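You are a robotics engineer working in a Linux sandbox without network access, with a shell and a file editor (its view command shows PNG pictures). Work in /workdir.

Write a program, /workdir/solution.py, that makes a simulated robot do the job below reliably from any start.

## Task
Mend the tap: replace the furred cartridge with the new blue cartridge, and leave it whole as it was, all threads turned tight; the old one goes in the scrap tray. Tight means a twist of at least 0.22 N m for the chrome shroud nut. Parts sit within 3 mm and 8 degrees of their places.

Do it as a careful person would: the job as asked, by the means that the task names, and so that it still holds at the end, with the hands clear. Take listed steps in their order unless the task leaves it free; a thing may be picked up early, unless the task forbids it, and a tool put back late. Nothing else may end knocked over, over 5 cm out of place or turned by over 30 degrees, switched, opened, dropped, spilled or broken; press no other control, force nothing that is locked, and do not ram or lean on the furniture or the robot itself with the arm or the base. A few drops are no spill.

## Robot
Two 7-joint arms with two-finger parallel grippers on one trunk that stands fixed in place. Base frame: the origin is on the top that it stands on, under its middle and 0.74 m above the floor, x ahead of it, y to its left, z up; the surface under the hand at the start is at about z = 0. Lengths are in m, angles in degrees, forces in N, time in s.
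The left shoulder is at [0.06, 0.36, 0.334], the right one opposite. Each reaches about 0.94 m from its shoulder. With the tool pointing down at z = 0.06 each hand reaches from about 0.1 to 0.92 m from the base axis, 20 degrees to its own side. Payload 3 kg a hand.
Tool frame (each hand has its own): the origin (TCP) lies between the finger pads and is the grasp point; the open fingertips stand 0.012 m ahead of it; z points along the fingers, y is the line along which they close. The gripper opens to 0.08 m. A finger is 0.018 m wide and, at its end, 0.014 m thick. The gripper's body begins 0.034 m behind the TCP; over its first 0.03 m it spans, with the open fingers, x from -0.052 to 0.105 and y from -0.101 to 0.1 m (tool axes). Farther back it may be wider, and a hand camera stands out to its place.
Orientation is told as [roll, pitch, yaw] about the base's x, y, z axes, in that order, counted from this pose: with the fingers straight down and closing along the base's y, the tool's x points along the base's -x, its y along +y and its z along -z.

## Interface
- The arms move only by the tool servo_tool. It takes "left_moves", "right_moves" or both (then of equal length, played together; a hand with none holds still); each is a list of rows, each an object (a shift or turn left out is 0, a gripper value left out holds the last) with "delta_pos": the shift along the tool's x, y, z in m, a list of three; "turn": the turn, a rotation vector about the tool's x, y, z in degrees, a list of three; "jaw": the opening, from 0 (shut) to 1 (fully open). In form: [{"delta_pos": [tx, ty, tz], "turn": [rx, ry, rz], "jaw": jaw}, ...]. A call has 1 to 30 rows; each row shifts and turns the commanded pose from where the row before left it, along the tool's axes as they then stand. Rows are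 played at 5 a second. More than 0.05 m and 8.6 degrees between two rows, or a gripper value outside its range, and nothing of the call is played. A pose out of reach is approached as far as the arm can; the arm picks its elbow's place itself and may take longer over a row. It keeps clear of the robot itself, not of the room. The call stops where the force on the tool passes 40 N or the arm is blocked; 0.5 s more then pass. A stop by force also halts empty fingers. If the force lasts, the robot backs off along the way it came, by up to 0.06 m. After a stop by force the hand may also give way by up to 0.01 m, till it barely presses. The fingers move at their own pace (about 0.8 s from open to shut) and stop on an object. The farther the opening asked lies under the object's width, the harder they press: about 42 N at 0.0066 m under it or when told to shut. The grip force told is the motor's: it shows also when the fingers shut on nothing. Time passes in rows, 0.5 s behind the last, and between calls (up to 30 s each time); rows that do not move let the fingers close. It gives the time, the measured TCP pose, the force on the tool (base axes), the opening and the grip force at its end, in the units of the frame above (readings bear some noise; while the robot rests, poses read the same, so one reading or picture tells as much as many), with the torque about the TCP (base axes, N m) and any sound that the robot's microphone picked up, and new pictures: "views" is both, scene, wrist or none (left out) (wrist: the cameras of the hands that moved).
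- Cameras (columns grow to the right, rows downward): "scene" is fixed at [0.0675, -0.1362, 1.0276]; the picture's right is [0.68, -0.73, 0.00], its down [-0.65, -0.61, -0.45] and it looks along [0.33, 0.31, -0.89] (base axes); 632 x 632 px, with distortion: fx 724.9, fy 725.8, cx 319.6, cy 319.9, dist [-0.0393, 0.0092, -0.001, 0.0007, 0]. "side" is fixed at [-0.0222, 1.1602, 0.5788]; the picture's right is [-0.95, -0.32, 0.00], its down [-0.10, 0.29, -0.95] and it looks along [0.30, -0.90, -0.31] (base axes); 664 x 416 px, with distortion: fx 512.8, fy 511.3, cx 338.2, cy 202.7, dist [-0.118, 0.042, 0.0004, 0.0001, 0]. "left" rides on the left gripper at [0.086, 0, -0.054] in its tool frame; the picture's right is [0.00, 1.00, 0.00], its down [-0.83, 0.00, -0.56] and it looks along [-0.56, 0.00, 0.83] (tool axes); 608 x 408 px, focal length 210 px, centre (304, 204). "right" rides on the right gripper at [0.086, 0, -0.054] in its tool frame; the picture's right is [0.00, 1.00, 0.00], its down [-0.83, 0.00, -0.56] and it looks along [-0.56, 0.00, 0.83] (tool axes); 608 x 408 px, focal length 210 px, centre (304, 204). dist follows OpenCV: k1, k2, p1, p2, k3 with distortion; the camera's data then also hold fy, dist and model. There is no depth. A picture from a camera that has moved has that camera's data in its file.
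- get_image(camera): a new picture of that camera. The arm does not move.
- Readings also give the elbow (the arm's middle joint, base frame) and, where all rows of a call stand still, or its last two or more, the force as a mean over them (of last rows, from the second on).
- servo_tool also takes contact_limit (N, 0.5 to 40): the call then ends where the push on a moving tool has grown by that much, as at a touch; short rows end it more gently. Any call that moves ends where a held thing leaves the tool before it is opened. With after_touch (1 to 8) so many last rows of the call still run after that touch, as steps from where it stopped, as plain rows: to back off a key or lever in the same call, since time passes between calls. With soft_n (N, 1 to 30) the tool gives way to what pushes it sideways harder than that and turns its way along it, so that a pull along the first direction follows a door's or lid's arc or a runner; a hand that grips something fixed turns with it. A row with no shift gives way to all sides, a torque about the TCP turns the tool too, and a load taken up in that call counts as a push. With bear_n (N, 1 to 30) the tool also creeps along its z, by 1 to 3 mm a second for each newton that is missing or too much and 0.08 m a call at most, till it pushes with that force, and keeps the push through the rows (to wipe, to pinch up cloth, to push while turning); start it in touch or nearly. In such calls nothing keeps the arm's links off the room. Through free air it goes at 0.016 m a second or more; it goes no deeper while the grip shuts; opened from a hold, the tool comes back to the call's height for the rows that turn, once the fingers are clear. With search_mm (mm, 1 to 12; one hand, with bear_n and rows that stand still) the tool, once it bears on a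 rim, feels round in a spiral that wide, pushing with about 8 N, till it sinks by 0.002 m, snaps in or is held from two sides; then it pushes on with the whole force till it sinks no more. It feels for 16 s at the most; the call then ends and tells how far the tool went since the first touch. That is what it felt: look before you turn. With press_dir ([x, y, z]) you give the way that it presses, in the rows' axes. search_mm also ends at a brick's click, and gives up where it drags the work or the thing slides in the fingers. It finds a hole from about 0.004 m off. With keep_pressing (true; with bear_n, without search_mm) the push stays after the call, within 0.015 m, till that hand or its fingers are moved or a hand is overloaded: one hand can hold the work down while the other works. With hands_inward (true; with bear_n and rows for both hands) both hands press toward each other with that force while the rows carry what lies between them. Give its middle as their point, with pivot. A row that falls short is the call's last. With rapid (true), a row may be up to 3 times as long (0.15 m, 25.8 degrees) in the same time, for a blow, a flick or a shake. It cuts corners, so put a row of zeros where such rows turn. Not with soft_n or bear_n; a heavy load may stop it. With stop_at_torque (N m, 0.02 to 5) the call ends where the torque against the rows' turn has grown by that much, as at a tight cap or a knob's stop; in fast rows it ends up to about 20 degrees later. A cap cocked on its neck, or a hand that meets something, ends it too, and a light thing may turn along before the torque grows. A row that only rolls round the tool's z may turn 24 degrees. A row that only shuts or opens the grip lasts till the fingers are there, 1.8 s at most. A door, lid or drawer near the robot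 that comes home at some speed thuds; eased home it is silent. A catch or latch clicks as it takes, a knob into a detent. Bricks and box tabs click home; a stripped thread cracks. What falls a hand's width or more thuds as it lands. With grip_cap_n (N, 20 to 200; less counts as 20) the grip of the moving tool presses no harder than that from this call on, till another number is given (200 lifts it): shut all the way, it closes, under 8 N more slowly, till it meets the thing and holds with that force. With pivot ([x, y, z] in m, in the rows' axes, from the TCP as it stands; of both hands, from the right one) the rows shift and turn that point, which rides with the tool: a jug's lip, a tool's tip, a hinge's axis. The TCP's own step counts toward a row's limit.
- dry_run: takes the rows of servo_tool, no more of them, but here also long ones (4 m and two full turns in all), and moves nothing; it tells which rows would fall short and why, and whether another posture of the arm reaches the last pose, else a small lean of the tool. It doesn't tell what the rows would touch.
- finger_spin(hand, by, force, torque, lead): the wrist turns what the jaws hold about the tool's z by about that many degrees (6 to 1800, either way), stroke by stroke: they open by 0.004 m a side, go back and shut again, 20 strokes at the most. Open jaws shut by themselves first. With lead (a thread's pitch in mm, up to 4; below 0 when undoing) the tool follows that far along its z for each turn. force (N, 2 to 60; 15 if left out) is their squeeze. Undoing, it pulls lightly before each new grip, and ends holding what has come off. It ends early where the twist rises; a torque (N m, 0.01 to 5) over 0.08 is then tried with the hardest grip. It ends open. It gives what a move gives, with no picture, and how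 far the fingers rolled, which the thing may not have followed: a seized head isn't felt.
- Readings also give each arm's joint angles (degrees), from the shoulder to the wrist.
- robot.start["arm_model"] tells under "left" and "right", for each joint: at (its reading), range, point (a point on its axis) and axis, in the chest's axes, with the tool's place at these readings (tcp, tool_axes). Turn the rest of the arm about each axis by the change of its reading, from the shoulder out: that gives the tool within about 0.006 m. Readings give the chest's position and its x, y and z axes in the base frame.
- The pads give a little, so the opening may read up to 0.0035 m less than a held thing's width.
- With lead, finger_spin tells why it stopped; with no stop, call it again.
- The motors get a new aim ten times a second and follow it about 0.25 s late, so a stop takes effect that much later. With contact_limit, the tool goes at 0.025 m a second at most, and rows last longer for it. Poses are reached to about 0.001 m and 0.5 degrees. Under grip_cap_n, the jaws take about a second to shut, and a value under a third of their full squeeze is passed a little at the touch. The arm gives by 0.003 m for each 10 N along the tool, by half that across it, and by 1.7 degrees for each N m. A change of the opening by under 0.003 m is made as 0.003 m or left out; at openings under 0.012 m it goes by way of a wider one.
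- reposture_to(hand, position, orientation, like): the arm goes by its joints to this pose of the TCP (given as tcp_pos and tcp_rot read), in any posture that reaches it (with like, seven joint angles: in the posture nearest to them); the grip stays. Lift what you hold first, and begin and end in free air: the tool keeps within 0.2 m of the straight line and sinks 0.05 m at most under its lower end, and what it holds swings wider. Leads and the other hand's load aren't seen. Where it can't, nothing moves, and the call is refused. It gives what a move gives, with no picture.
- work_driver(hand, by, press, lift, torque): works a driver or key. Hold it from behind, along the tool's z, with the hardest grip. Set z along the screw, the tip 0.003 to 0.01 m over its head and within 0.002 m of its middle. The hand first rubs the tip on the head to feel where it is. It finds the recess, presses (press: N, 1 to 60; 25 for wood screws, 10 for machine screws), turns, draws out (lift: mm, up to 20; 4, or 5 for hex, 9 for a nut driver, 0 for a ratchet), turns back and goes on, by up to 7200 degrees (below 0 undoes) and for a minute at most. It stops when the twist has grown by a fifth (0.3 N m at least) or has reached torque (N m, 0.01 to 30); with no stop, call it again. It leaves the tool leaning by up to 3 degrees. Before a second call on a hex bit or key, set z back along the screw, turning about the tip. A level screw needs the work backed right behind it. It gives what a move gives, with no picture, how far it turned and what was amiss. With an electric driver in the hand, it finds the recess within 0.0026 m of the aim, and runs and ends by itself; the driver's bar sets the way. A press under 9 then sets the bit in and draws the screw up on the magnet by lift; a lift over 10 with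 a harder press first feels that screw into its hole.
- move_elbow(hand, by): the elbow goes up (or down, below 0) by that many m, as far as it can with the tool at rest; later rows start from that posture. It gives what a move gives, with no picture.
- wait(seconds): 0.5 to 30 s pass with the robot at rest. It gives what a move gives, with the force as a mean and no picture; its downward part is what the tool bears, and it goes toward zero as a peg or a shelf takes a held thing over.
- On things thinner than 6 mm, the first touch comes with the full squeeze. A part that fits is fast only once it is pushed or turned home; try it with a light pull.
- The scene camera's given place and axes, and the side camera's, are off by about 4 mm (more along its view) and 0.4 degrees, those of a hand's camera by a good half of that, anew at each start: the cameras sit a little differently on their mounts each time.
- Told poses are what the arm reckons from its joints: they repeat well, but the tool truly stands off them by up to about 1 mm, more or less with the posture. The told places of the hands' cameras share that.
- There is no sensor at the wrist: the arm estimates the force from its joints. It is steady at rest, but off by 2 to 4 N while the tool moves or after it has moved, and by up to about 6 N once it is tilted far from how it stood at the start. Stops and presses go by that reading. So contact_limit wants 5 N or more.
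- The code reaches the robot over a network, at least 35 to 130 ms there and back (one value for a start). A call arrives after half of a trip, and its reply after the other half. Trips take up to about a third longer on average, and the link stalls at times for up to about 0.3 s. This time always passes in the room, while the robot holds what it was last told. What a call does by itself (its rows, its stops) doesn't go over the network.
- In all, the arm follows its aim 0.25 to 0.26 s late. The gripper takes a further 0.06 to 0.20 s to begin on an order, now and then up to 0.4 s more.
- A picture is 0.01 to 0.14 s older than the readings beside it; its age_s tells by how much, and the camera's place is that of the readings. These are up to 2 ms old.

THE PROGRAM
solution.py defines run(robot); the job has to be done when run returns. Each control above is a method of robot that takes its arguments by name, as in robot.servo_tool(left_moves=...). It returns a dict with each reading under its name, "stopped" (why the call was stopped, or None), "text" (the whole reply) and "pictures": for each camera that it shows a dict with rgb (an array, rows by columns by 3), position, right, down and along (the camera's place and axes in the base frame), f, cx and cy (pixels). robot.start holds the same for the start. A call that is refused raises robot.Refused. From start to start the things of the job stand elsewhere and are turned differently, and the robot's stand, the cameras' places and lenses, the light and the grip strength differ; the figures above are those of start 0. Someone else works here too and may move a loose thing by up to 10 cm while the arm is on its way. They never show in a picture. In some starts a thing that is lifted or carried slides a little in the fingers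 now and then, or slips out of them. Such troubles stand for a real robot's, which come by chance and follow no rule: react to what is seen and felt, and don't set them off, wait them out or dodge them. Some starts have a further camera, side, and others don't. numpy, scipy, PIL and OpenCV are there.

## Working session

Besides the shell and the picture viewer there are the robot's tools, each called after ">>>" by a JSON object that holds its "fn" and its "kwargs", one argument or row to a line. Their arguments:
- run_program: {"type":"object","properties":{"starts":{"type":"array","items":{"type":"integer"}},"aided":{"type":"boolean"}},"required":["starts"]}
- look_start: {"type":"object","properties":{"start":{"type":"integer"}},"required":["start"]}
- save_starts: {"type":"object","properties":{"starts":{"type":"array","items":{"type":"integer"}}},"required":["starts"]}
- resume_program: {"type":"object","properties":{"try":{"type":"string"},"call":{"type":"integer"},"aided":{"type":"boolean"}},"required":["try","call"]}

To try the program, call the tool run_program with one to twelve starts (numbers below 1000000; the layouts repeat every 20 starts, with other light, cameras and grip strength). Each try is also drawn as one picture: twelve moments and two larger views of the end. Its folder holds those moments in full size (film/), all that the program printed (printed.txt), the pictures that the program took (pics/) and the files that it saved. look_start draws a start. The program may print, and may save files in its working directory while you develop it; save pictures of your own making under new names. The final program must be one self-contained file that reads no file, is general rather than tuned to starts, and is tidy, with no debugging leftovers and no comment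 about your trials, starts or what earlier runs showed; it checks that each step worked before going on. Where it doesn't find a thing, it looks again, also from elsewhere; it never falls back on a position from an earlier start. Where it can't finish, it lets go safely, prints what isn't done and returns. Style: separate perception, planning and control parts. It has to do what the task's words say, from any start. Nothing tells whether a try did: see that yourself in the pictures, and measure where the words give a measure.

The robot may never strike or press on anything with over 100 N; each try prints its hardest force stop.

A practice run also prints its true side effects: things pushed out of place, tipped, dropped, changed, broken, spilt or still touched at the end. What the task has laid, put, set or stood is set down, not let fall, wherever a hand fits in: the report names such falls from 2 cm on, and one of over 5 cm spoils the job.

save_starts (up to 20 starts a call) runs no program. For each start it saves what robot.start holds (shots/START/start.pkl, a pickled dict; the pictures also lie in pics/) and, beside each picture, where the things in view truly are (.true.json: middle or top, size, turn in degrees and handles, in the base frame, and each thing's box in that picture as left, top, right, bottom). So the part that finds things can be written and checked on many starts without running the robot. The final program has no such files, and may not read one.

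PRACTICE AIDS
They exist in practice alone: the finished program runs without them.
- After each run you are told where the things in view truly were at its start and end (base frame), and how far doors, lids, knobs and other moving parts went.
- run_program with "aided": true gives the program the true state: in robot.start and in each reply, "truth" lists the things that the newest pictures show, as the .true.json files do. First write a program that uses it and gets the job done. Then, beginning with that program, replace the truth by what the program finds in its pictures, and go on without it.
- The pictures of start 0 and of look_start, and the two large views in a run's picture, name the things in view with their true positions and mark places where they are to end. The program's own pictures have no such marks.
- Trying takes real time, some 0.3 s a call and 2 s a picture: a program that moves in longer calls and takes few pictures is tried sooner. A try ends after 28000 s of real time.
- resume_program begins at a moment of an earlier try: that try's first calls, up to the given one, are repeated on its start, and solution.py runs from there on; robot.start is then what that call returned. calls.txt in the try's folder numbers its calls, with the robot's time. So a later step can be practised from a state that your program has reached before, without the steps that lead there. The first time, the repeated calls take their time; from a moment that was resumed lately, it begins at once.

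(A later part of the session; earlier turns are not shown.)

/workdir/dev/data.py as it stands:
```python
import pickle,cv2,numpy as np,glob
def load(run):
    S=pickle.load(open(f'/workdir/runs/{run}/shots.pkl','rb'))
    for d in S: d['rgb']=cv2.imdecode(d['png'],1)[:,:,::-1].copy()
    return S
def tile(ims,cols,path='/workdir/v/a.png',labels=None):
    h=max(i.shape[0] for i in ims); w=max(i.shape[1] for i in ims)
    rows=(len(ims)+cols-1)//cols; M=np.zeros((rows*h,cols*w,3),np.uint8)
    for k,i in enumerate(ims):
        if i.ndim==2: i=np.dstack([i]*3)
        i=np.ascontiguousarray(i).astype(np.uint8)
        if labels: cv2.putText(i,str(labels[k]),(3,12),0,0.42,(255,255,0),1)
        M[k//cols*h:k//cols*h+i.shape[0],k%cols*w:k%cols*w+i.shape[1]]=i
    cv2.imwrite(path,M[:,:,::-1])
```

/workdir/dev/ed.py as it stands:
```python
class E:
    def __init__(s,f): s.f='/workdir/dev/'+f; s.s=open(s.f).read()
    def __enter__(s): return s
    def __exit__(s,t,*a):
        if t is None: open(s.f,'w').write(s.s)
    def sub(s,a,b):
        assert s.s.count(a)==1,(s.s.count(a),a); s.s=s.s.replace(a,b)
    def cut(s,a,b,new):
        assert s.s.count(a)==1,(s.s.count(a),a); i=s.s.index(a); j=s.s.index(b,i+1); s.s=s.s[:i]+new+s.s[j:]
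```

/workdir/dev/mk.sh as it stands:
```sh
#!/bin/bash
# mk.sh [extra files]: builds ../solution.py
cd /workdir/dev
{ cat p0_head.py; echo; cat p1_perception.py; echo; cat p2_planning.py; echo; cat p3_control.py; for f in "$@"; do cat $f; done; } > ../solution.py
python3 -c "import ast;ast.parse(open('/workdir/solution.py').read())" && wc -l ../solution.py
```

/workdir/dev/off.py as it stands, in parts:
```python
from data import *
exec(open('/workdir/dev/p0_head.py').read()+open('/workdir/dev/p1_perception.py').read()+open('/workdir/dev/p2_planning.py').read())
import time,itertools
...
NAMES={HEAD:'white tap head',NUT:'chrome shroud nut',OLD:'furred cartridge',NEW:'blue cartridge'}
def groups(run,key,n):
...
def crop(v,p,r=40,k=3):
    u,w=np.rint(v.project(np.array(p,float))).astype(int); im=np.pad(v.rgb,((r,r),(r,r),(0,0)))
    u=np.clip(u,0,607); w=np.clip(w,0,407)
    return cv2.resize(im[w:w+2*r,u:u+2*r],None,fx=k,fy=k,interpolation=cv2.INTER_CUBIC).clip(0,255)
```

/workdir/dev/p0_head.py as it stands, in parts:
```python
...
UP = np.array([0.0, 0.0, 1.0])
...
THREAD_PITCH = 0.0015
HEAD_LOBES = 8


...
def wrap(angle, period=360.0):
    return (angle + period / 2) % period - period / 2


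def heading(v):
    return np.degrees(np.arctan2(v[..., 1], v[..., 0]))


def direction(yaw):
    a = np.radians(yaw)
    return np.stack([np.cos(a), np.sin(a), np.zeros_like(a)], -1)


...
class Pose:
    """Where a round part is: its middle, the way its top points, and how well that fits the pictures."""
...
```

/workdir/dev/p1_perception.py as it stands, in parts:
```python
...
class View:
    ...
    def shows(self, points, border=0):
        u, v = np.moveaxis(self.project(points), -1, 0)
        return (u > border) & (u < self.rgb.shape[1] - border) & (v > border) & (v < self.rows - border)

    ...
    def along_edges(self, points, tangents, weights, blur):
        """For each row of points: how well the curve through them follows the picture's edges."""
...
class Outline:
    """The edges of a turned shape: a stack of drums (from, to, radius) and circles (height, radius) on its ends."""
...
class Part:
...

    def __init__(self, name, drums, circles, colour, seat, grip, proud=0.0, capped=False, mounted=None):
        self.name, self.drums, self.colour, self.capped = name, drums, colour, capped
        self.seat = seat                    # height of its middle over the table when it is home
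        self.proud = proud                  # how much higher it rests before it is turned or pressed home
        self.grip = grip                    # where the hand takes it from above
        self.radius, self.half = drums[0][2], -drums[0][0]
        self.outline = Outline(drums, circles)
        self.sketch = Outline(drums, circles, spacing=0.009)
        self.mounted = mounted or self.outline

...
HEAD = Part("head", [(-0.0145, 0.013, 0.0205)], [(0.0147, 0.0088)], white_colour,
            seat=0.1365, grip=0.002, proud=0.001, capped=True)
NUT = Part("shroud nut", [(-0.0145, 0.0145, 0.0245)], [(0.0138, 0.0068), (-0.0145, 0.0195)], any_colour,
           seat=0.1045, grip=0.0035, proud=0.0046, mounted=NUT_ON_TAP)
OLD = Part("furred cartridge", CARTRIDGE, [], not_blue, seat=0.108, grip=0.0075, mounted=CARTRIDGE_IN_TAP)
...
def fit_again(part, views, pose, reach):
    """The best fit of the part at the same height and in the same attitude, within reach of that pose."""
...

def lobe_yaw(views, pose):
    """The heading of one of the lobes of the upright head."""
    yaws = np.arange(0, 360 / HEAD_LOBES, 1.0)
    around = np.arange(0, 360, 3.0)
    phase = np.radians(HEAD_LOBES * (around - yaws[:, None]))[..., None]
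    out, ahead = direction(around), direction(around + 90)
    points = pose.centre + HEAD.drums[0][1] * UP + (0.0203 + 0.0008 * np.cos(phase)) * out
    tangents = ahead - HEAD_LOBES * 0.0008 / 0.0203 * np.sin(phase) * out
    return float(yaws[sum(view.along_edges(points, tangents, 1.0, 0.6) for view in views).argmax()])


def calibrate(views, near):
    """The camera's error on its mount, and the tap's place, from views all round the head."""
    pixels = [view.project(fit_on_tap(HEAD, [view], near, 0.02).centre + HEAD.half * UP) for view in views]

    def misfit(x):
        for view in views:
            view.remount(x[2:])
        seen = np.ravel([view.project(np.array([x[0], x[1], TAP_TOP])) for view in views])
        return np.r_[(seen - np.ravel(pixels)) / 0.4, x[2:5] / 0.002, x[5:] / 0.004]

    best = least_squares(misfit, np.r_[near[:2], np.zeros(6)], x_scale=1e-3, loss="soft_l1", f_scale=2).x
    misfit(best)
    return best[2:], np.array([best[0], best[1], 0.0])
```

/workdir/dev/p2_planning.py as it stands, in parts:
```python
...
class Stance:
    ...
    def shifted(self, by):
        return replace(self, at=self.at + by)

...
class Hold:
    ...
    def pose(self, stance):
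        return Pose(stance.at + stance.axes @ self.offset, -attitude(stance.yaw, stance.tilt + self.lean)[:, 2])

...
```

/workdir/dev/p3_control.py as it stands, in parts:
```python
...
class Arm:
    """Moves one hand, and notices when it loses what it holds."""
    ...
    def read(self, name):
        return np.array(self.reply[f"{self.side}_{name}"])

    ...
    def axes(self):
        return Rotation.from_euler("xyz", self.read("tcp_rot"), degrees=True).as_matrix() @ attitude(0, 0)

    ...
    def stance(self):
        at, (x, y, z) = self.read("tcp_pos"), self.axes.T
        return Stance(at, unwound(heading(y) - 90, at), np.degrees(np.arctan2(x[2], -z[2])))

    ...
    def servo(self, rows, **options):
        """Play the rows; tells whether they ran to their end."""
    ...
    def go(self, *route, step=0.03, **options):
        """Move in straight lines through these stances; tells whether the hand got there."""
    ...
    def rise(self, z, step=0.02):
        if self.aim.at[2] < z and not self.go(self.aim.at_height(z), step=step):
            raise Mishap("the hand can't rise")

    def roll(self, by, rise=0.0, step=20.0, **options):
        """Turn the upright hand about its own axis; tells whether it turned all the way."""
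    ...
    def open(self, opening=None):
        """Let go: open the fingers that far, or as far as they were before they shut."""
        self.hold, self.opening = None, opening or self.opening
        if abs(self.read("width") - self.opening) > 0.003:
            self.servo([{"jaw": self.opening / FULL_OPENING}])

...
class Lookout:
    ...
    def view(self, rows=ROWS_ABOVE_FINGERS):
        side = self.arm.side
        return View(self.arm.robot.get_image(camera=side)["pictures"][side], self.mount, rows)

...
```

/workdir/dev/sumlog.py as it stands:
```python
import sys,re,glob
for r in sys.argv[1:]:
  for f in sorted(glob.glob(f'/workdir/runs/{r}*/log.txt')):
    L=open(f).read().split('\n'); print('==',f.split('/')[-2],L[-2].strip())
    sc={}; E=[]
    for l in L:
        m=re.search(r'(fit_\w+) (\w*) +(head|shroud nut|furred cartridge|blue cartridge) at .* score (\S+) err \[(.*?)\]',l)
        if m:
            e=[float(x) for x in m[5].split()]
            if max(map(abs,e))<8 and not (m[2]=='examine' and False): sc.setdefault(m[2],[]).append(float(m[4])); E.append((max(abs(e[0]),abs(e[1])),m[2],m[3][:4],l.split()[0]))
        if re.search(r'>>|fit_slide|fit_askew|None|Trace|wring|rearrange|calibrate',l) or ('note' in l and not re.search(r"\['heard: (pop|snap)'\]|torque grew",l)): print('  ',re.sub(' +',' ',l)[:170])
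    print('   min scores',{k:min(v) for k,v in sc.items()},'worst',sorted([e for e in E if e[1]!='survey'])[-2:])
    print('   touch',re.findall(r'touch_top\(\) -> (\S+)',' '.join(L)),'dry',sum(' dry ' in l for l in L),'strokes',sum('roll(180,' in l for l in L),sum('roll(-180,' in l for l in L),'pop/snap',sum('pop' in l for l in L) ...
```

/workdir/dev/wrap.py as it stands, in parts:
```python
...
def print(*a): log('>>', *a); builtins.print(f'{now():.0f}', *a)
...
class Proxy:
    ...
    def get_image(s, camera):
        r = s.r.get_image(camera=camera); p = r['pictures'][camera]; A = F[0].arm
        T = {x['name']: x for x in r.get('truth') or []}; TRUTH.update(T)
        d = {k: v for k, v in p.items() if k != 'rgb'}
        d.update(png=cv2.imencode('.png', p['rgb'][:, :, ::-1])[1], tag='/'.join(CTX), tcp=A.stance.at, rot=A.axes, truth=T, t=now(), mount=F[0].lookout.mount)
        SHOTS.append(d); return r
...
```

>>> {"fn": "run_program", "kwargs": {
  "starts": [8,10,12,7],
  "aided": true
}}

```text
start 8: the program ran to its end; ended at 726 s after 399 calls; force stops 0; side effects: none; picture: runs/024_start8/film.png
truly, at the start (base frame, m): blue cartridge middle [0.267, 0.383, 0.042], turned -9.0 degrees; chrome shroud nut middle [0.385, 0.17, 0.104], turned -90.0 degrees; white tap head middle [0.385, 0.17, 0.137], turned -90.0 degrees; scrap top [0.415, 0.375, 0.016], turned -90.0 degrees; scrap tray middle [0.415, 0.375, 0.023], turned -90.0 degrees; pillar tap leaflet middle [0.608, 0.277, 0.133], turned -87.0 degrees; yellow t-shirt middle [0.437, -0.095, 0.022], its own corners (two of the hem, then the upper outer ends) [[0.386, -0.118, 0.003], [0.441, -0.089, 0.002], [0.469, -0.157, 0.001], [0.393, 0.02, 0.002]], the middle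 of its top edge [0.482, -0.06, 0.002], 22% lying open; tap parts board middle [0.355, 0.265, 0.006], turned -90.0 degrees; pillar tap body middle [0.357, 0.17, 0.057], turned -90.0 degrees
truly, at the end (base frame, m): blue cartridge middle [0.378, 0.153, 0.108], turned -25.0 degrees; chrome shroud nut middle [0.378, 0.153, 0.104], turned -24.0 degrees; white tap head middle [0.378, 0.153, 0.137], turned -89.0 degrees; furred cartridge middle [0.407, 0.356, 0.046], turned -83.0 degrees; scrap top [0.416, 0.375, 0.016], turned -90.0 degrees; scrap tray middle [0.416, 0.375, 0.023], turned -90.0 degrees; pillar tap leaflet middle [0.608, 0.277, 0.133], turned -87.0 degrees; tap parts board middle [0.356, 0.265, 0.006], turned -90.0 degrees; pillar tap body middle [0.35, 0.152, 0.057], turned -88.0 degrees
270 Trying again: the shroud nut doesn't turn.
350 Trying again: the hand was stopped on its way.
Traceback (most recent call last):
  File "solution.py", line 1377, in run
    F[0].mend()
    ~~~~~~~~~^^
  File "solution.py", line 1293, in mend
    self.arm.rise(0.3)
    ~~~~~~~~~~~~~^^^^^
  File "solution.py", line 803, in rise
    raise Mishap("the hand can't rise")
<run_path>.Mishap: the hand can't rise

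start 10: the program ran to its end; ended at 809 s after 504 calls; force stops 0; side effects: none; picture: runs/024_start10/film.png
truly, at the start (base frame, m): blue cartridge middle [0.222, 0.321, 0.042], turned -162.0 degrees; chrome shroud nut middle [0.335, 0.17, 0.104], turned -90.0 degrees; white tap head middle [0.335, 0.17, 0.137], turned -90.0 degrees; scrap top [0.365, 0.375, 0.016], turned -90.0 degrees; scrap tray middle [0.365, 0.375, 0.023], turned -90.0 degrees; pillar tap leaflet middle [0.554, 0.272, 0.133], turned -91.0 degrees; pillar tap body middle [0.307, 0.17, 0.057], turned -90.0 degrees; tap parts board middle [0.305, 0.265, 0.006], turned -90.0 degrees; yellow t-shirt middle [0.387, -0.095, 0.022], its own corners (two of the hem, then the upper outer ends) [[0.337, -0.118, 0.003], [0.391, -0.089, 0.002], [0.419, -0.157, 0.001], [0.343, 0.02, 0.002]], the middle of its top edge [0.432, -0.06, 0.002], 22% lying open
truly, at the end (base frame, m): blue cartridge middle [0.349, 0.174, 0.108], turned 98.0 degrees; chrome shroud nut middle [0.245, 0.219, 0.027], turned 22.0 degrees; white tap head middle [0.197, 0.041, 0.015], turned -90.0 degrees; furred cartridge middle [0.368, 0.377, 0.046], turned -111.0 degrees; scrap top [0.366, 0.376, 0.016], turned -90.0 degrees; pillar tap body middle [0.321, 0.173, 0.057], turned -87.0 degrees; tap parts board middle [0.306, 0.266, 0.006], turned -90.0 degrees; scrap tray middle [0.366, 0.376, 0.023], turned -90.0 degrees; pillar tap leaflet middle [0.554, 0.272, 0.133], turned -91.0 degrees; yellow t-shirt middle [0.387, -0.095, 0.022], its own corners (two of the hem, then the upper outer ends) [[0.337, -0.118, 0.003], [0.391, -0.089, 0.002], [0.419, -0.157, 0.001], [0.343, 0.02, 0.002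]], the middle of its top edge [0.432, -0.06, 0.002], 22% lying open
266 Trying again: the fingers didn't get the shroud nut.
321 Trying again: the shroud nut isn't where it should be.
421 Trying again: the shroud nut isn't to be found.
682 Trying again: the shroud nut can't be taken where it is.
708 Trying again: the shroud nut can't be taken where it is.
732 Trying again: the shroud nut can't be taken where it is.
757 Trying again: the shroud nut can't be taken where it is.
781 Trying again: the shroud nut can't be taken where it is.
805 Trying again: the shroud nut can't be taken where it is.
809 Not done: put the shroud nut on; tighten the shroud nut; put the head on; press the head home; look the work over.

start 12: the program ran to its end; ended at 791 s after 426 calls; force stops 0; side effects: none; picture: runs/024_start12/film.png
truly, at the start (base frame, m): blue cartridge middle [0.171, 0.087, 0.014], turned -94.0 degrees; chrome shroud nut middle [0.385, -0.03, 0.104], turned -90.0 degrees; white tap head middle [0.385, -0.03, 0.137], turned -90.0 degrees; scrap top [0.382, 0.155, 0.016], turned -13.0 degrees; pillar tap leaflet middle [0.605, 0.09, 0.133], turned -90.0 degrees; yellow t-shirt middle [0.437, -0.295, 0.022], its own corners (two of the hem, then the upper outer ends) [[0.386, -0.318, 0.003], [0.441, -0.289, 0.002], [0.469, -0.357, 0.001], [0.393, -0.18, 0.002]], the middle of its top edge [0.482, -0.26, 0.002], 22% lying open; scrap tray middle [0.382, 0.155, 0.023], turned -13.0 degrees; pillar tap body middle [0.357, -0.03, 0.057], turned -90.0 degrees; tap parts board middle [0.355, 0.065, 0.006], turned -90.0 degrees
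truly, at the end (base frame, m): blue cartridge middle [0.398, -0.028, 0.108], turned 47.0 degrees; chrome shroud nut middle [0.398, -0.028, 0.104], turned -5.0 degrees; white tap head middle [0.398, -0.028, 0.137], turned -89.0 degrees; furred cartridge middle [0.386, 0.155, 0.046], turned -77.0 degrees; scrap top [0.385, 0.155, 0.016], turned -13.0 degrees; scrap tray middle [0.385, 0.155, 0.023], turned -13.0 degrees; tap parts board middle [0.359, 0.065, 0.006], turned -90.0 degrees; pillar tap body middle [0.37, -0.028, 0.057], turned -92.0 degrees; pillar tap leaflet middle [0.605, 0.09, 0.133], turned -90.0 degrees
650 Trying again: the shroud nut is tight before it is home.
791 The tap is mended.

start 7: the program ran to its end; ended at 991 s after 518 calls; force stops 1, the hardest at 40 N; side effects: none; picture: runs/024_start7/film.png
truly, at the start (base frame, m): blue cartridge middle [0.227, 0.162, 0.042], turned 89.0 degrees; chrome shroud nut middle [0.385, -0.03, 0.104], turned -90.0 degrees; white tap head middle [0.385, -0.03, 0.137], turned -90.0 degrees; scrap top [0.415, 0.175, 0.016], turned -90.0 degrees; pillar tap leaflet middle [0.6, 0.11, 0.133], turned -89.0 degrees; pillar tap body middle [0.357, -0.03, 0.057], turned -90.0 degrees; scrap tray middle [0.415, 0.175, 0.023], turned -90.0 degrees; yellow t-shirt middle [0.437, -0.295, 0.022], its own corners (two of the hem, then the upper outer ends) [[0.386, -0.318, 0.003], [0.441, -0.289, 0.002], [0.469, -0.357, 0.001], [0.393, -0.18, 0.002]], the middle of its top edge [0.482, -0.26, 0.002], 22% lying open
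truly, at the end (base frame, m): blue cartridge middle [0.403, -0.029, 0.108], turned 60.0 degrees; chrome shroud nut middle [0.402, -0.029, 0.104], turned -92.0 degrees; white tap head middle [0.402, -0.029, 0.137], turned -91.0 degrees; furred cartridge middle [0.418, 0.177, 0.046], turned -77.0 degrees; scrap top [0.417, 0.176, 0.016], turned -90.0 degrees; scrap tray middle [0.417, 0.176, 0.023], turned -90.0 degrees; pillar tap leaflet middle [0.6, 0.11, 0.133], turned -89.0 degrees; tap parts board middle [0.357, 0.066, 0.006], turned -90.0 degrees; pillar tap body middle [0.375, -0.03, 0.057], turned -88.0 degrees
truly, parts that move: radiator bleed knob turns from 0 (shut) to 180 (open) degrees: -0 at the start, -0 to -0 on the way, -0 at the end
212 Trying again: the fingers didn't get the shroud nut.
291 Trying again: the shroud nut isn't where it should be.
390 Trying again: the shroud nut isn't to be found.
486 Trying again: the shroud nut isn't to be found.
991 The tap is mended.
```

```bash
cd /workdir/dev; python3 sumlog.py 024
```

```text
== 024_start10 809.2 pictures 103 cpu 102
    35.5 calibrate get_bearings [-0.8 2.3 2.3 -0.6 2.5 -1.8] err [ 0.7 -0.1] 
    69.4 rearrange(blue cartridge,.,.)
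    266.0 >> Trying again: the fingers didn't get the shroud nut.
    321.4 >> Trying again: the shroud nut isn't where it should be.
    420.7 fit_askew examine shroud nut at [414.4 -82.3 33.4] lean 109 score 0.28 err [ -5.6 -26.3 -87.6] tilt 0 
    420.7 >> Trying again: the shroud nut isn't to be found.
    512.2 note [246.9 225.6 380.2] ['heard: thud']
    602.5 note [349.1 172.8 122.3] ['the right tool went since the first touch: [-0.0005, -0.0011, 0.0]', 'stopped in row 10 (right hand): it sank and bears again, or is hel
    682.1 rearrange(shroud nut,.,.)
    682.1 >> Trying again: the shroud nut can't be taken where it is.
    707.5 rearrange(shroud nut,.,.)
    707.5 >> Trying again: the shroud nut can't be taken where it is.
    732.0 rearrange(shroud nut,.,.)
    732.0 >> Trying again: the shroud nut can't be taken where it is.
    756.6 rearrange(shroud nut,.,.)
    756.6 >> Trying again: the shroud nut can't be taken where it is.
    780.8 rearrange(shroud nut,.,.)
    780.8 >> Trying again: the shroud nut can't be taken where it is.
    805.0 rearrange(shroud nut,.,.)
    805.0 >> Trying again: the shroud nut can't be taken where it is.
    809.2 >> Not done: put the shroud nut on; tighten the shroud nut; put the head on; press the head home; look the work over.
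   min scores {'': 0.42, 'examine': 0.44, 'confirm': 0.48, 'survey': 0.42, 'sight_tap': 0.38, 'put_on': 0.52} worst [(1.1, 'examine', 'blue', '497.9'), (1.2, 'sight_tap', 'blue', '631.4')]
   touch ['0.0000'] dry 89 strokes 8 0 pop/snap 1 0
== 024_start12 790.9 pictures 69 cpu 39
    38.6 calibrate get_bearings [0.4 0.8 1.8 1.1 0.6 0.4] err [-0.2 0.4] 
    70.1 rearrange(blue cartridge,.,.)
    110.0 rearrange(blue cartridge,.,.)
    138.7 rearrange(blue cartridge,.,.)
    496.7 fit_askew examine shroud nut at [188.6 63.5 12.7] lean 7 score 0.43 err [-0.4 -1.5 -2.3] tilt 0 
    635.3 wring(0.0000) -> True <[398.4 -29.1 107.2] y161 t-0> w 48.3 F [6.2 0.5 1.2] Tz 0.59
    649.5 >> Trying again: the shroud nut is tight before it is home.
    673.8 wring(0.0600) -> True <[395.6 -28.8 110.4] y176 t-0> w 50.2 F [-2.7 -3.5 2.3] Tz 1.12
    790.9 >> The tap is mended.
   min scores {'': 0.49, 'examine': 0.33, 'confirm': 0.3, 'survey': 0.42, 'sight_tap': 0.37} worst [(2.3, 'confirm', 'blue', '131.2'), (3.2, 'confirm', 'blue', '146.1')]
   touch ['-0.0008', '0.0036', '0.0032', '0.0001', '0.0009', '0.0005'] dry 2 strokes 11 8 pop/snap 1 1
== 024_start7 991.2 pictures 112 cpu 108
    36.0 calibrate get_bearings [ 0.5 0.7 -0.3 3.4 -1.1 2. ] err [0.8 0.7] 
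    210.2 note [366.5 -28.9 111.9] ['stopped in row 1 (right hand): the force on the tool passed its limit at 40 N (the readings are from after the stop); the commande']
    211.9 >> Trying again: the fingers didn't get the shroud nut.
    291.2 >> Trying again: the shroud nut isn't where it should be.
    357.6 fit_askew examine shroud nut at [306.2 94.3 28.2] lean 175 score 0.43 err [-15.8 -6.7 -92.8] tilt 0 
    390.2 fit_askew examine shroud nut at [ 373.2 -208. 16.3] lean 81 score 0.31 err [ 18.2 0. -102.7] tilt 0 
    390.2 >> Trying again: the shroud nut isn't to be found.
    456.2 fit_askew examine shroud nut at [306.2 95.2 27.7] lean 172 score 0.41 err [ 25.2 7.2 -94.3] tilt 0 
    476.9 fit_askew examine shroud nut at [404.6 131.7 40.9] lean 95 score 0.36 err [ 91.6 336.7 25.9] tilt 0 
    486.5 >> Trying again: the shroud nut isn't to be found.
    551.7 fit_askew examine shroud nut at [306.1 94.9 28.2] lean 173 score 0.41 err [ -6.9 299.9 13.2] tilt 0 
    687.3 rearrange(shroud nut,.,.)
    869.1 wring(-0.0600) -> True <[404. -29.5 107.9] y163 t-0> w 48.3 F [3.3 0.7 0.1] Tz 0.53
    921.2 note [402.3 -29.1 140.3] ['the right tool went since the first touch: [0.0, -0.0005, 0.0001]', 'stopped in row 10 (right hand): it sank and bears again, or is held
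    991.2 >> The tap is mended.
   min scores {'': 0.43, 'examine': 0.46, 'survey': 0.38, 'sight_tap': 0.14, 'confirm': 0.46} worst [(1.3, 'sight_tap', 'blue', '678.3'), (7.1, 'sight_tap', 'shro', '240.2')]
   touch ['0.0001', '0.0051', '-0.0001', '0.0004', '0.0003'] dry 4 strokes 7 7 pop/snap 1 1
== 024_start8 726.5 pictures 68 cpu 34
    33.9 calibrate get_bearings [ 3.5 1.3 2.5 2.8 -3.5 3.9] err [ 0.6 -0.2] 
    66.7 rearrange(blue cartridge,.,.)
    268.6 note [403.6 175.5 117.1] ['stopped in row 3 (right hand): the held thing left the tool; the commanded pose is now the measured one']
    269.9 >> Trying again: the shroud nut doesn't turn.
    349.7 note [434.6 302.7 379.5] ['right hand out of reach, approached as far as the arm can: row 1 (row 1: the arm is stretched; short by 0.004 m and 0.0 degrees)']
    350.5 >> Trying again: the hand was stopped on its way.
    435.6 note [377.3 152.5 118.2] ['the right tool went since the first touch: [-0.0003, 0.0001, -0.0216]', 'stopped in row 10 (right hand): it sank and bears again, or is 
    611.8 wring(-0.0300) -> True <[378.2 153.3 108.4] y171 t1> w 48.2 F [ 0.5 -5.3 3. ] Tz 1.0
    722.8 note [406.7 355.6 262.4] ['right hand out of reach, approached as far as the arm can: row 7 (row 7: the arm is stretched; short by 0.018 m and 0.0 degrees)']
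    726.5 Traceback (most recent call last):
   min scores {'': 0.42, 'examine': 0.48, 'confirm': 0.39, 'survey': 0.16, 'sight_tap': 0.36} worst [(1.1, 'confirm', 'furr', '400.0'), (2.2, 'confirm', 'blue', '73.5')]
   touch ['0.0010', '0.0055', '0.0015', '0.0014', '0.0016'] dry 7 strokes 10 7 pop/snap 1 1
```

```bash
cd /workdir; cut -c1-150 runs/024_start7/log.txt | awk '($1>135 && $1<213)' | sed 's/  */ /g'; head -3 runs/024_start7/calls.txt | cut -c1-200;  grep -n "" runs/024_start7/calls.txt | sed -n 78,100p | cut -c1-200
```

```text
 140.3 fit_on_tap sight_tap shroud nut at [386.2 -29.4 104.5] lean 0 score 0.45 err [1.2 0.6 0.5] tilt 0 
 140.3 take_from_tap(shroud nut,.)
 148.6 shut_on(shroud nut) -> . <[386.3 -30.1 107.3] y0 t0> w 49.5 F [ 2.2 -5.9 3.8] Tz 0.12
 148.6 unscrew()
 151.0 roll(180,0.0008) -> True <[383.3 -29.7 108. ] y181 t0> w 49.5 F [-5.3 -4.8 0. ] Tz -0.18
 156.0 roll(-180.3687) -> True <[386. -28.7 111.5] y-0 t-0> w 66.6 F [ 2. -0.6 0.6] Tz -0.14
 158.7 shut_on(shroud nut) -> . <[389.2 -29.8 112.2] y-0 t-0> w 49.5 F [ 3.4 -3.7 1.3] Tz -0.12
 161.2 roll(180,0.0008) -> True <[381.7 -29.8 112.8] y180 t-0> w 49.5 F [-19.5 -9.2 4.5] Tz -0.18
 166.8 roll(-180.0692) -> True <[388.7 -28.6 115.6] y-0 t-0> w 66.6 F [1.3 0.4 0.1] Tz -0.11
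 169.5 shut_on(shroud nut) -> . <[393.4 -29.7 112.6] y-0 t-0> w 49.5 F [ 0.7 -4.9 4.5] Tz -0.06
 172.1 roll(180,0.0008) -> True <[385.8 -29.7 115.8] y180 t-0> w 49.5 F [-22.9 -9.5 8.7] Tz -0.17
 177.5 roll(-180.0708) -> True <[393.7 -28.4 116.4] y-1 t-0> w 67.5 F [ 1.1 -1.1 2.4] Tz -0.04
 180.3 shut_on(shroud nut) -> . <[394. -29.9 110.5] y-0 t-1> w 49.5 F [ 3.1 -3.6 2.5] Tz -0.07
 182.7 roll(180,0.0008) -> True <[384.3 -29.7 112.1] y180 t0> w 49.5 F [-25.5 -13.7 7.9] Tz -0.29
 188.2 roll(-179.8701) -> True <[393.4 -28.4 114.3] y-0 t-0> w 67.5 F [ 1.7 -0.5 1.7] Tz -0.03
 190.7 shut_on(shroud nut) -> . <[398. -29.8 114.5] y0 t-0> w 48.6 F [ 4.4 -5.4 1.2] Tz -0.05
 193.1 roll(180,0.0008) -> True <[390.9 -31.8 115.4] y180 t-0> w 48.6 F [-19.4 -15.9 2.1] Tz -0.27
 198.5 roll(-179.6704) -> True <[397.3 -28.3 119.3] y0 t-1> w 67.5 F [ 0.8 -0.1 1.7] Tz -0.15
 201.2 shut_on(shroud nut) -> . <[396.2 -31.8 114.9] y0 t-1> w 48.0 F [ 5.5 -14.5 2.5] Tz -0.1
 203.7 roll(180,0.0008) -> True <[401. -29.6 116.6] y180 t1> w 48.0 F [19.5 -8.7 1.8] Tz -0.06
 209.2 roll(-180.0669) -> True <[393. -26.2 119.4] y0 t-0> w 66.9 F [ 0.8 -2. 0.7] Tz -0.01
 210.2 note [366.5 -28.9 111.9] ['stopped in row 1 (right hand): the force on the tool passed its limit at 40 N (the readings are from after the s
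 211.9 >> Trying again: the fingers didn't get the shroud nut.
 211.9 recover()
1 1.2 s servo_tool
2 5.2 s servo_tool
3 5.3 s dry_run
78:78 133.9 s dry_run
79:79 140.3 s servo_tool
80:80 140.5 s get_image
81:81 141.6 s servo_tool
82:82 143.6 s servo_tool
83:83 146.8 s servo_tool
84:84 148.6 s servo_tool
85:85 151.0 s servo_tool
86:86 152.0 s servo_tool
87:87 153.4 s servo_tool
88:88 156.0 s servo_tool
89:89 157.0 s servo_tool
90:90 158.7 s servo_tool
91:91 161.2 s servo_tool
92:92 162.2 s servo_tool
93:93 164.2 s servo_tool
94:94 166.8 s servo_tool
95:95 167.8 s servo_tool
96:96 169.5 s servo_tool
97:97 172.1 s servo_tool
98:98 173.1 s servo_tool
99:99 174.9 s servo_tool
100:100 177.5 s servo_tool
```

```bash
cd /workdir; cut -c1-170 runs/024_start7/log.txt | awk '($1>250 && $1<300)' | sed 's/  */ /g'; cut -c1-170 runs/024_start10/log.txt | awk '($1>300 && $1<325)' | sed 's/  */ /g'; cd dev; python3 -c "
from data import *
o=[];l=[]
for r,t0 in(('024_start7',285),('024_start10',315)):
    S=[d for d in load(r) if d['t']>t0]
    for d in (S[0],S[2],S[5]): o.append(d['rgb']); x=d['truth'].get('chrome shroud nut'); l.append(str(round(d['t']))+' '+str(x and ((d['rot'].T@(np.array(x['centre'])-d['tcp'])*1000).round(),x['tilt'])))
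tile(o,3,labels=l)"
```

```text
 260.9 fit_on_tap sight_tap shroud nut at [400.2 -29.2 109. ] lean 0 score 0.42 err [0.2 0.8 0. ] tilt 0 
 260.9 take_from_tap(shroud nut,.)
 268.8 shut_on(shroud nut) -> . <[399.7 -29.6 112.6] y-1 t-0> w 49.5 F [-0.2 -0.9 -0.3] Tz -0.02
 268.8 unscrew()
 271.3 roll(180,0.0008) -> True <[399.9 -29.5 113.3] y179 t-0> w 49.5 F [ 1.5 -1.2 1.4] Tz 0.0
 277.1 set_down(<[197. -32. 18.] y14 t0>)
 288.8 feel_down(0.0180,0.0140) -> True <[197.6 -31.8 18.7] y14 t0> w 49.8 F [ 1.5 -1.6 0.7] Tz 0.02
 291.2 fit_again confirm shroud nut at [187.5 -51.4 14.5] lean 0 score 0.11 err [ -7.5 -27.4 -60.5] tilt 1 
 291.2 >> Trying again: the shroud nut isn't where it should be.
 291.2 recover()
 294.8 take_off(shroud nut)
 303.0 shut_on(shroud nut) -> . <[348.6 173.9 112.8] y17 t-0> w 49.0 F [-0.4 1.1 0.4] Tz -0.21
 303.0 unscrew()
 305.4 roll(180,0.0008) -> True <[348.7 173.7 113. ] y197 t-0> w 49.0 F [-1.1 1.3 0.4] Tz -0.18
 311.3 set_down(<[125. 103. 18.] y197 t0>)
 318.8 feel_down(0.0180,0.0140) -> True <[125.5 103.5 18.7] y196 t-0> w 49.0 F [-0.3 0.1 1. ] Tz -0.01
 321.4 fit_again confirm shroud nut at [131.3 108.2 14.5] lean 0 score 0.11 err [ 8.3 -3.8 -59.5] tilt 1 
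 321.4 >> Trying again: the shroud nut isn't where it should be.
 321.4 recover()
```

View /workdir/v/a.png

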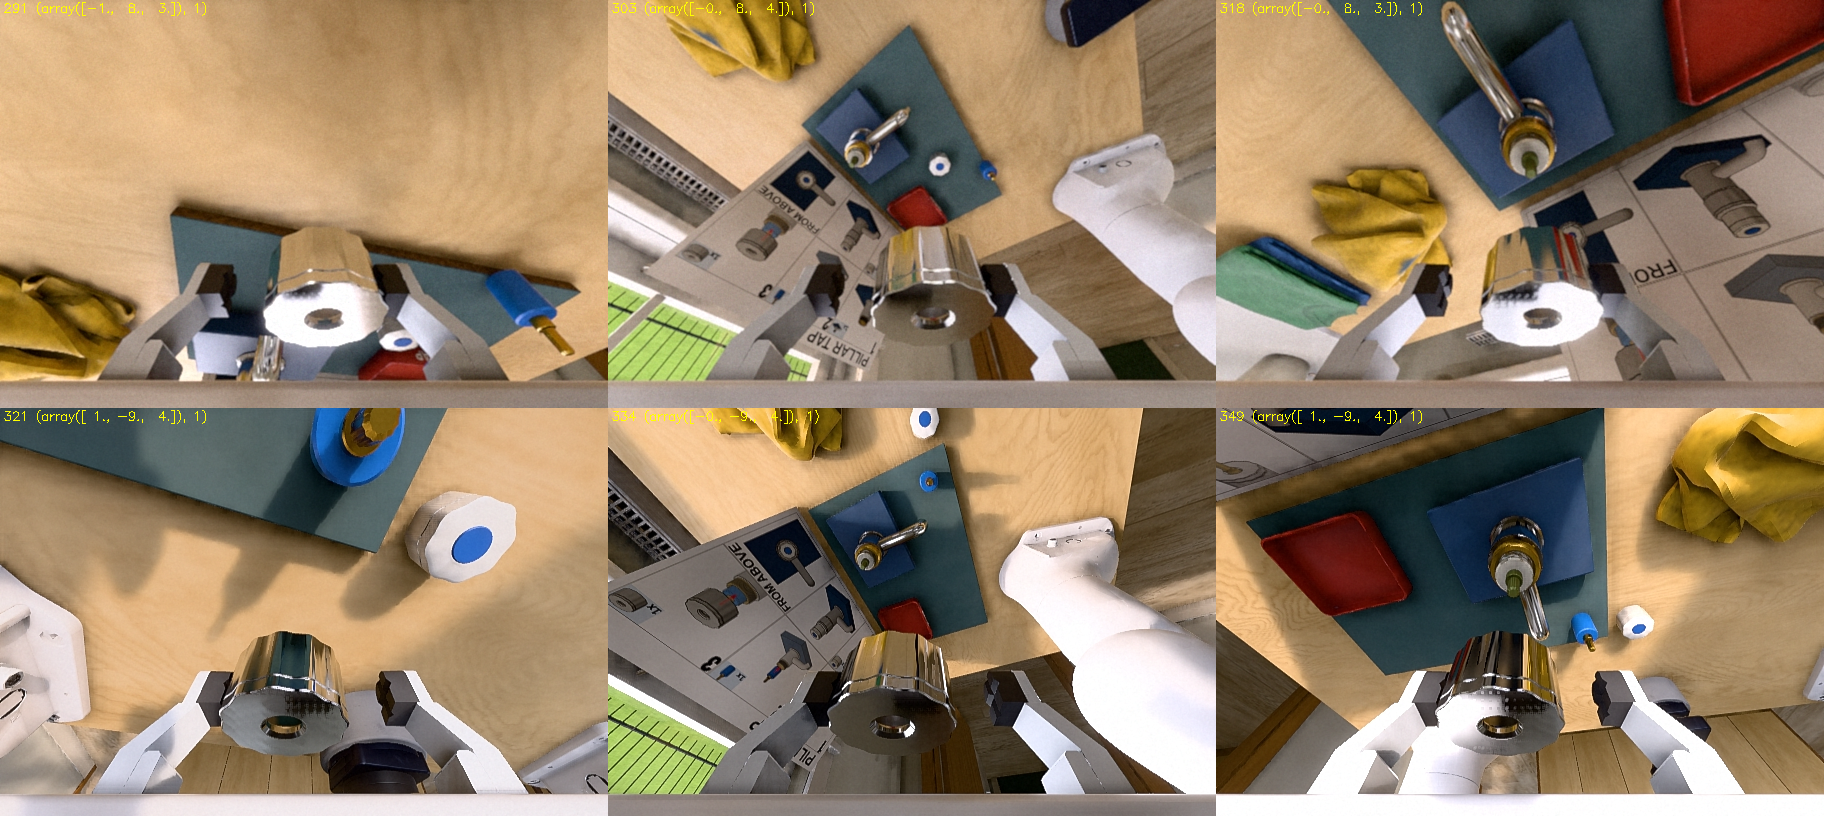

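```bash
cd /workdir; awk '$2>284 && $2<292' runs/024_start7/calls.txt; awk '$2>314 && $2<322' runs/024_start10/calls.txt; cd dev; cat > x1.py <<'EOF'
def rel(A,tag):
    r=A.robot.get_image(camera='right'); x={t['name']:t for t in r['truth']}.get('chrome shroud nut')
    print(tag,'w',round(float(A.read('width'))*1000,1),'z',round(A.height*1000,1),'F',A.read('contact_force'),x and ((A.axes.T@(np.array(x['centre'])-A.stance.at)*1000).round(1),x['tilt'],round(wrap(x['yaw']-A.stance.yaw,30))))
def run(robot):
    A=Arm(robot,'right'); rel(A,'start')
    A.open(0.067); rel(A,'open')
    A.servo([{'jaw':0}]); rel(A,'shut')
    A.open(0.067); rel(A,'open')
    A.open(0.08); rel(A,'wide')
    A.go(A.aim.shifted(-0.003*UP),step=0.002); rel(A,'down')
    A.roll(15); rel(A,'roll')
    A.rise(0.05); rel(A,'up')
EOF
./mk.sh x1.py
```

```text
159 284.7 s servo_tool
160 285.7 s servo_tool
161 288.8 s servo_tool
162 289.8 s servo_tool
163 291.2 s servo_tool
164 291.3 s get_image
178 315.7 s servo_tool
179 318.8 s servo_tool
180 320.0 s servo_tool
181 321.4 s servo_tool
182 321.5 s get_image
1310 ../solution.py
```

>>> {"fn": "resume_program", "kwargs": {
  "try": "024_start7",
  "call": 161,
  "aided": true
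}}

```text
start 7: the program ran to its end; ended at 298 s after 15 calls; force stops 1, the hardest at 40 N; side effects: tp nut is still touched; picture: runs/025_start7/film.png
truly, at the start (base frame, m): blue cartridge middle [0.227, 0.162, 0.042], turned 89.0 degrees; chrome shroud nut middle [0.385, -0.03, 0.104], turned -90.0 degrees; white tap head middle [0.385, -0.03, 0.137], turned -90.0 degrees; scrap top [0.415, 0.175, 0.016], turned -90.0 degrees; pillar tap leaflet middle [0.6, 0.11, 0.133], turned -89.0 degrees; pillar tap body middle [0.357, -0.03, 0.057], turned -90.0 degrees; scrap tray middle [0.415, 0.175, 0.023], turned -90.0 degrees; yellow t-shirt middle [0.437, -0.295, 0.022], its own corners (two of the hem, then the upper outer ends) [[0.386, -0.318, 0.003], [0.441, -0.289, 0.002], [0.469, -0.357, 0.001], [0.393, -0.18, 0.002]], the middle of its top edge [0.482, -0.26, 0.002], 22% lying open
truly, at the end (base frame, m): blue cartridge middle [0.228, 0.162, 0.042], turned 89.0 degrees; chrome shroud nut middle [0.19, -0.019, 0.045], turned -91.0 degrees; white tap head middle [0.306, 0.094, 0.027], turned -180.0 degrees; furred cartridge middle [0.4, -0.03, 0.108], turned -89.0 degrees; scrap top [0.416, 0.176, 0.016], turned -90.0 degrees; tap parts board middle [0.356, 0.065, 0.006], turned -90.0 degrees; pillar tap body middle [0.372, -0.03, 0.057], turned -88.0 degrees; scrap tray middle [0.416, 0.176, 0.023], turned -90.0 degrees; yellow t-shirt middle [0.437, -0.295, 0.022], its own corners (two of the hem, then the upper outer ends) [[0.386, -0.318, 0.003], [0.441, -0.289, 0.002], [0.469, -0.357, 0.001], [0.393, -0.18, 0.002]], the middle of its top edge [0.482, -0.26, 0.002], 22% lying open; pillar tap leaflet middle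 [0.6, 0.11, 0.133], turned -89.0 degrees
start w 49.8 z 18.6 F [ 1.5 -1.6  0.7] (array([-0.5,  0.5,  3.6]), 0, 0)
open w 66.6 z 18.5 F [ 1.2 -1.5  0.3] (array([-0.7,  8.6,  3.5]), 1, 0)
shut w 49.8 z 18.5 F [ 0.7 -2.2  0.4] (array([-0.5,  0.5,  3.5]), 1, 0)
open w 66.6 z 18.5 F [ 0.7 -2.3  0.4] (array([-0.5,  8.7,  3.5]), 1, 0)
wide w 79.8 z 18.4 F [ 0.7 -2.1  0.4] (array([-0. , 15. ,  3.5]), 1, 0)
down w 79.5 z 18.1 F [ 2.7 -3.2  8.9] (array([-0.2, 14.7,  3.3]), 2, 0)
roll w 79.8 z 18.1 F [-7.3 -4.1  5.9] (array([-0.9, 15.4,  3.3]), 1, 0)
up w 79.8 z 48.6 F [1.2 0.2 0.8] (array([-0.1, 15. ,  3.6]), 1, 0)
```

```bash
cd /workdir/dev; python3 - <<'EOF'
from ed import E
with E('p0_head.py') as e: e.sub("HEAD_LOBES = 8\n","")
with E('p1_perception.py') as e:
    e.sub("proud=0.0, capped=False, mounted=None):\n        self.name, self.drums, self.colour, self.capped = name, drums, colour, capped","proud=0.0, lobes=0, capped=False, mounted=None):\n        self.name, self.drums, self.colour, self.lobes, self.capped = name, drums, colour, lobes, capped")
    e.sub("proud=0.001, capped=True","proud=0.001, lobes=8, capped=True")
    e.sub("proud=0.0046, mounted","proud=0.0046, lobes=12, mounted")
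    e.cut("def lobe_yaw(","def calibrate(",'''def lobe_yaw(part, views, pose):
    """The heading of one of the lobes of the upright part."""
    yaws = np.arange(0, 360 / part.lobes, 1.0)
    around = np.arange(0, 360, 3.0)
    phase = np.radians(part.lobes * (around - yaws[:, None]))[..., None]
    out, ahead = direction(around), direction(around + 90)
    radius, ripple = part.radius - 0.0002, 0.0064 / part.lobes
    points = pose.centre + part.drums[0][1] * UP + (radius + ripple * np.cos(phase)) * out
    tangents = ahead - part.lobes * ripple / radius * np.sin(phase) * out
    return float(yaws[sum(view.along_edges(points, tangents, 1.0, 0.6) for view in views).argmax()])


''')
EOF
cat > t8.py <<'EOF'
from off import *
O=[NUT.outline,Outline([(-0.0145,0.0145,0.0243)],[(0.0142,0.0074),(-0.0145,0.0195)]),Outline([(-0.0145,0.0145,0.0243)],[(0.0142,0.0074),(0.0145,0.0243),(-0.0145,0.0195)])]
ims=[];lab=[]
for run in['022_start0','024_start7','024_start8','024_start10','024_start12']:
    o=[];q=[]
    for key in('sight_tap','examine'):
        for V,T,t,tag in groups(run,key,2):
            x=T.get(NAMES[NUT]); h=T.get(NAMES[HEAD])
            if not x or x['tilt']>3 or not all(v.shows(np.array(x['centre']),30) for v in V): continue
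            c=np.array(x['centre'])
            if key=='sight_tap' and (c[2]<0.1 or c[2]>0.112 or (h and h['centre'][2]>0.13)): continue
            if key=='examine' and (c[2]>0.05 or 'shroud' not in tag): continue
            f=fit_again(NUT,V,Pose(c),0.003); o.append(key[0]+str(round(wrap(lobe_yaw(NUT,V,f)-x['yaw'],30))))
            if key=='examine':
                s=[]
                for ol in O: NUT.outline=ol; s.append(round(fit_again(NUT,V,Pose(c),0.003).score,2))
                NUT.outline=O[0]; q.append(s)
                if s[0]<0.42: ims+=[crop(v,c,45,3) for v in V]
    print(run,o,q)
tile(ims,4)
EOF
python3 t8.py; cut -c1-150 ../runs/024_start12/log.txt | awk '($1>68 && $1<165)' | sed 's/  */ /g' | grep -v "furred\|shut_on"
```

```text
022_start0 ['s-14', 's-15', 's-15', 's-15', 's-15', 'e-14', 'e-14', 'e-14'] [[0.45, 0.42, 0.46], [0.47, 0.46, 0.5], [0.47, 0.43, 0.45]]
024_start7 ['s-14', 's-15', 's14', 's-15', 's-15', 's14', 'e-15', 'e14', 'e14'] [[0.46, 0.42, 0.44], [0.46, 0.43, 0.45], [0.47, 0.42, 0.43]]
024_start8 ['s-14', 's14', 's-15', 's14', 's-15', 's-15', 'e-15'] [[0.48, 0.45, 0.47]]
024_start10 ['s-15', 's-14', 'e-15', 'e-15', 'e-15', 'e-15', 'e-15', 'e-15'] [[0.49, 0.49, 0.51], [0.43, 0.41, 0.46], [0.48, 0.45, 0.5], [0.49, 0.48, 0.52], [0.46, 0.43, 0.48], [0.44, 0.42, 0.46]]
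024_start12 ['s-14', 's-14', 's-15', 's-15', 'e-14'] [[0.31, 0.3, 0.33]]
 70.1 fit_loose examine shroud nut at [174.7 82. 24.5] lean 90 score 0.26 err [-210.3 112. -79.5] tilt 0 next [(90, 0.25), (90, 0.25)] 
 70.1 fit_loose examine blue cartridge at [170.7 87.4 13.9] lean 90 score 0.50 err [-0.3 0.4 -0.1] tilt 90 next [(90, 0.47), (90, 0.32)] 
 70.1 rearrange(blue cartridge,.,.)
 70.1 take_loose(blue cartridge,.,.,<[173.7 87.2 14. ] y176 t0>)
 79.4 fit_again confirm blue cartridge at [171.4 87.4 13.9] lean 90 score 0.50 err [ 0.4 0.4 -0.1] tilt 90 
 79.4 fit_again confirm blue cartridge at [170.8 87.5 13.9] lean 90 score 0.49 err [-0.2 0.5 -0.1] tilt 90 
 86.0 set_down(<[131. 103.2 14. ] y-4 t0>)
 97.9 feel_down(0.0140,0.0140) -> True <[131.1 103.3 15.1] y-4 t-0> w 26.2 F [-0.5 -1.6 -0.6] Tz -0.02
 100.5 fit_again confirm blue cartridge at [137.2 103.7 12.7] lean 90 score 0.50 err [ 1.2 0.7 -1.3] tilt 90 
 100.5 fit_again confirm blue cartridge at [137.2 103.7 12.7] lean 90 score 0.50 err [ 1.2 0.7 -1.3] tilt 90 
 110.0 fit_loose examine blue cartridge at [135.4 103.8 13.9] lean 90 score 0.47 err [-0.6 0.8 -0.1] tilt 90 next [(90, 0.37), (90, 0.37)] 
 110.0 rearrange(blue cartridge,.,.)
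 110.0 dry right hand would fall short: row 3, 4, 5, 6 (row 3: the arm would meet the other arm; short by 0.003 m and 33.
 110.0 dry right hand would fall short: row 3, 4, 5, 6 (row 3: the arm would meet the other arm; short by 0.003 m and 36.
 110.0 take_loose(blue cartridge,.,.,<[132.4 104.1 14. ] y175 t0>)
 115.2 fit_again confirm blue cartridge at [134.1 104. 13.9] lean 90 score 0.44 err [-1.9 1. -0.1] tilt 90 
 115.2 fit_again confirm blue cartridge at [134.3 103.9 13.9] lean 90 score 0.44 err [-1.7 0.9 -0.1] tilt 90 
 122.3 set_down(<[122. 111.5 14. ] y190 t0>)
 128.8 feel_down(0.0140,0.0140) -> True <[122.5 112. 14.5] y190 t0> w 26.2 F [-0.7 -3.1 2. ] Tz 0.19
 131.2 fit_again confirm blue cartridge at [124.7 110.2 13.7] lean 90 score 0.46 err [-2.3 0.2 -0.3] tilt 90 
 131.2 fit_again confirm blue cartridge at [124.7 110.2 13.7] lean 90 score 0.46 err [-2.3 0.2 -0.3] tilt 90 
 138.7 fit_loose examine blue cartridge at [126.6 110.5 13.9] lean 90 score 0.45 err [-0.4 0.5 -0.1] tilt 90 next [(90, 0.35), (90, 0.21)] 
 138.7 rearrange(blue cartridge,.,.)
 138.7 take_loose(blue cartridge,.,.,<[123.6 109.9 18.5] y191 t-30>)
 146.1 fit_again confirm blue cartridge at [123.8 109.9 13.9] lean 90 score 0.50 err [-3.2 -0.1 -0.1] tilt 90 
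 146.1 fit_again confirm blue cartridge at [126.6 110.4 13.9] lean 90 score 0.42 err [-0.4 0.4 -0.1] tilt 90 
 152.3 set_down(<[273.7 50.5 39. ] y161 t60>)
 160.5 feel_down(0.0390,0.0140) -> True <[273.5 51. 40.1] y161 t60> w 26.6 F [-0.1 -1.8 3.8] Tz 0.34
 162.9 fit_again confirm blue cartridge at [277.8 49.8 42. ] lean 0 score 0.72 err [-0.2 -0.2 -0. ] tilt 0 
 162.9 fit_again confirm blue cartridge at [277.8 49.8 42. ] lean 0 score 0.72 err [-0.2 -0.2 -0. ] tilt 0 
```

View /workdir/v/a.png

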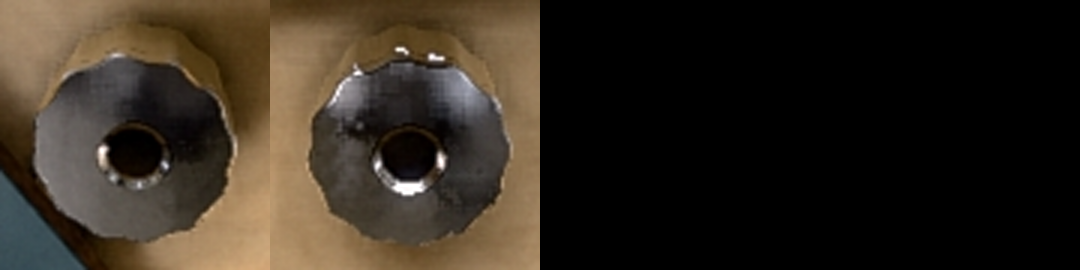

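```bash
cd /workdir/dev; python3 - <<'EOF'
from off import *
for n in('white tap head','chrome shroud nut'):
    o=set()
    for r in sorted(glob.glob('../runs/01[67]*')):
        for d in load(r.split('/')[-1]):
            x=d['truth'].get(n)
            if d['tag'].startswith('held') and x and np.linalg.norm(np.array(x['centre'])-d['tcp'])<0.02 and d['width']>0.03:
                o.add((round(abs(wrap(x['yaw']-heading(d['rot'][:,1]),45 if 'head' in n else 30))),round(d['width']*1000,1)))
    print(n,sorted(o))
EOF
grep -h "shut_on(head\|shut_on(shr" ../runs/024_start8/log.txt ../runs/024_start10/log.txt | sed 's/  */ /g' | cut -c1-90 | awk 'NR<4 || (NR>20 && NR<26)'
```

```text
white tap head [(0, 42.0), (0, 42.1), (0, 42.2), (1, 42.0), (1, 42.1), (4, 41.8), (13, 41.3), (14, 41.6), (15, 41.4), (15, 41.6), (16, 41.8)]
chrome shroud nut [(0, 49.3), (0, 49.6), (0, 50.0), (0, 50.1), (1, 49.5), (1, 49.6), (1, 49.7), (1, 49.8), (1, 50.0), (1, 50.1), (2, 50.0), (3, 49.6), (3, 50.0), (4, 49.7), (4, 50.0), (14, 48.2), (15, 48.2), (15, 48.5)]
 136.8 shut_on(head) -> . <[385.1 169.7 139. ] y103 t-0> w 41.3 F [ 0.3 -2.7 2.9] Tz 0.07
 188.2 shut_on(shroud nut) -> . <[386.3 170.9 110.6] y13 t-0> w 48.2 F [2.9 2.5 2.8] Tz 0.
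 198.1 shut_on(shroud nut) -> . <[388.7 171.5 113.8] y14 t0> w 48.2 F [-0.2 0.6 0.6] Tz 0.
 140.3 shut_on(head) -> . <[334.7 169.9 139.4] y108 t-0> w 41.8 F [-3.1 -0.5 0.5] Tz -0.02
 192.1 shut_on(shroud nut) -> . <[335.6 169.6 108.4] y18 t-0> w 48.5 F [-1.1 -2.4 1. ] Tz 
 202.4 shut_on(shroud nut) -> . <[336.4 170.1 111.8] y17 t0> w 48.3 F [-0.4 -3.2 1.6] Tz -
 213.0 shut_on(shroud nut) -> . <[337.3 170.4 112.9] y17 t-0> w 48.2 F [-1.6 -3. 0.8] Tz -
 223.0 shut_on(shroud nut) -> . <[339.8 171.3 113.4] y17 t-0> w 48.2 F [ 2. -0.6 -0.5] Tz 
```

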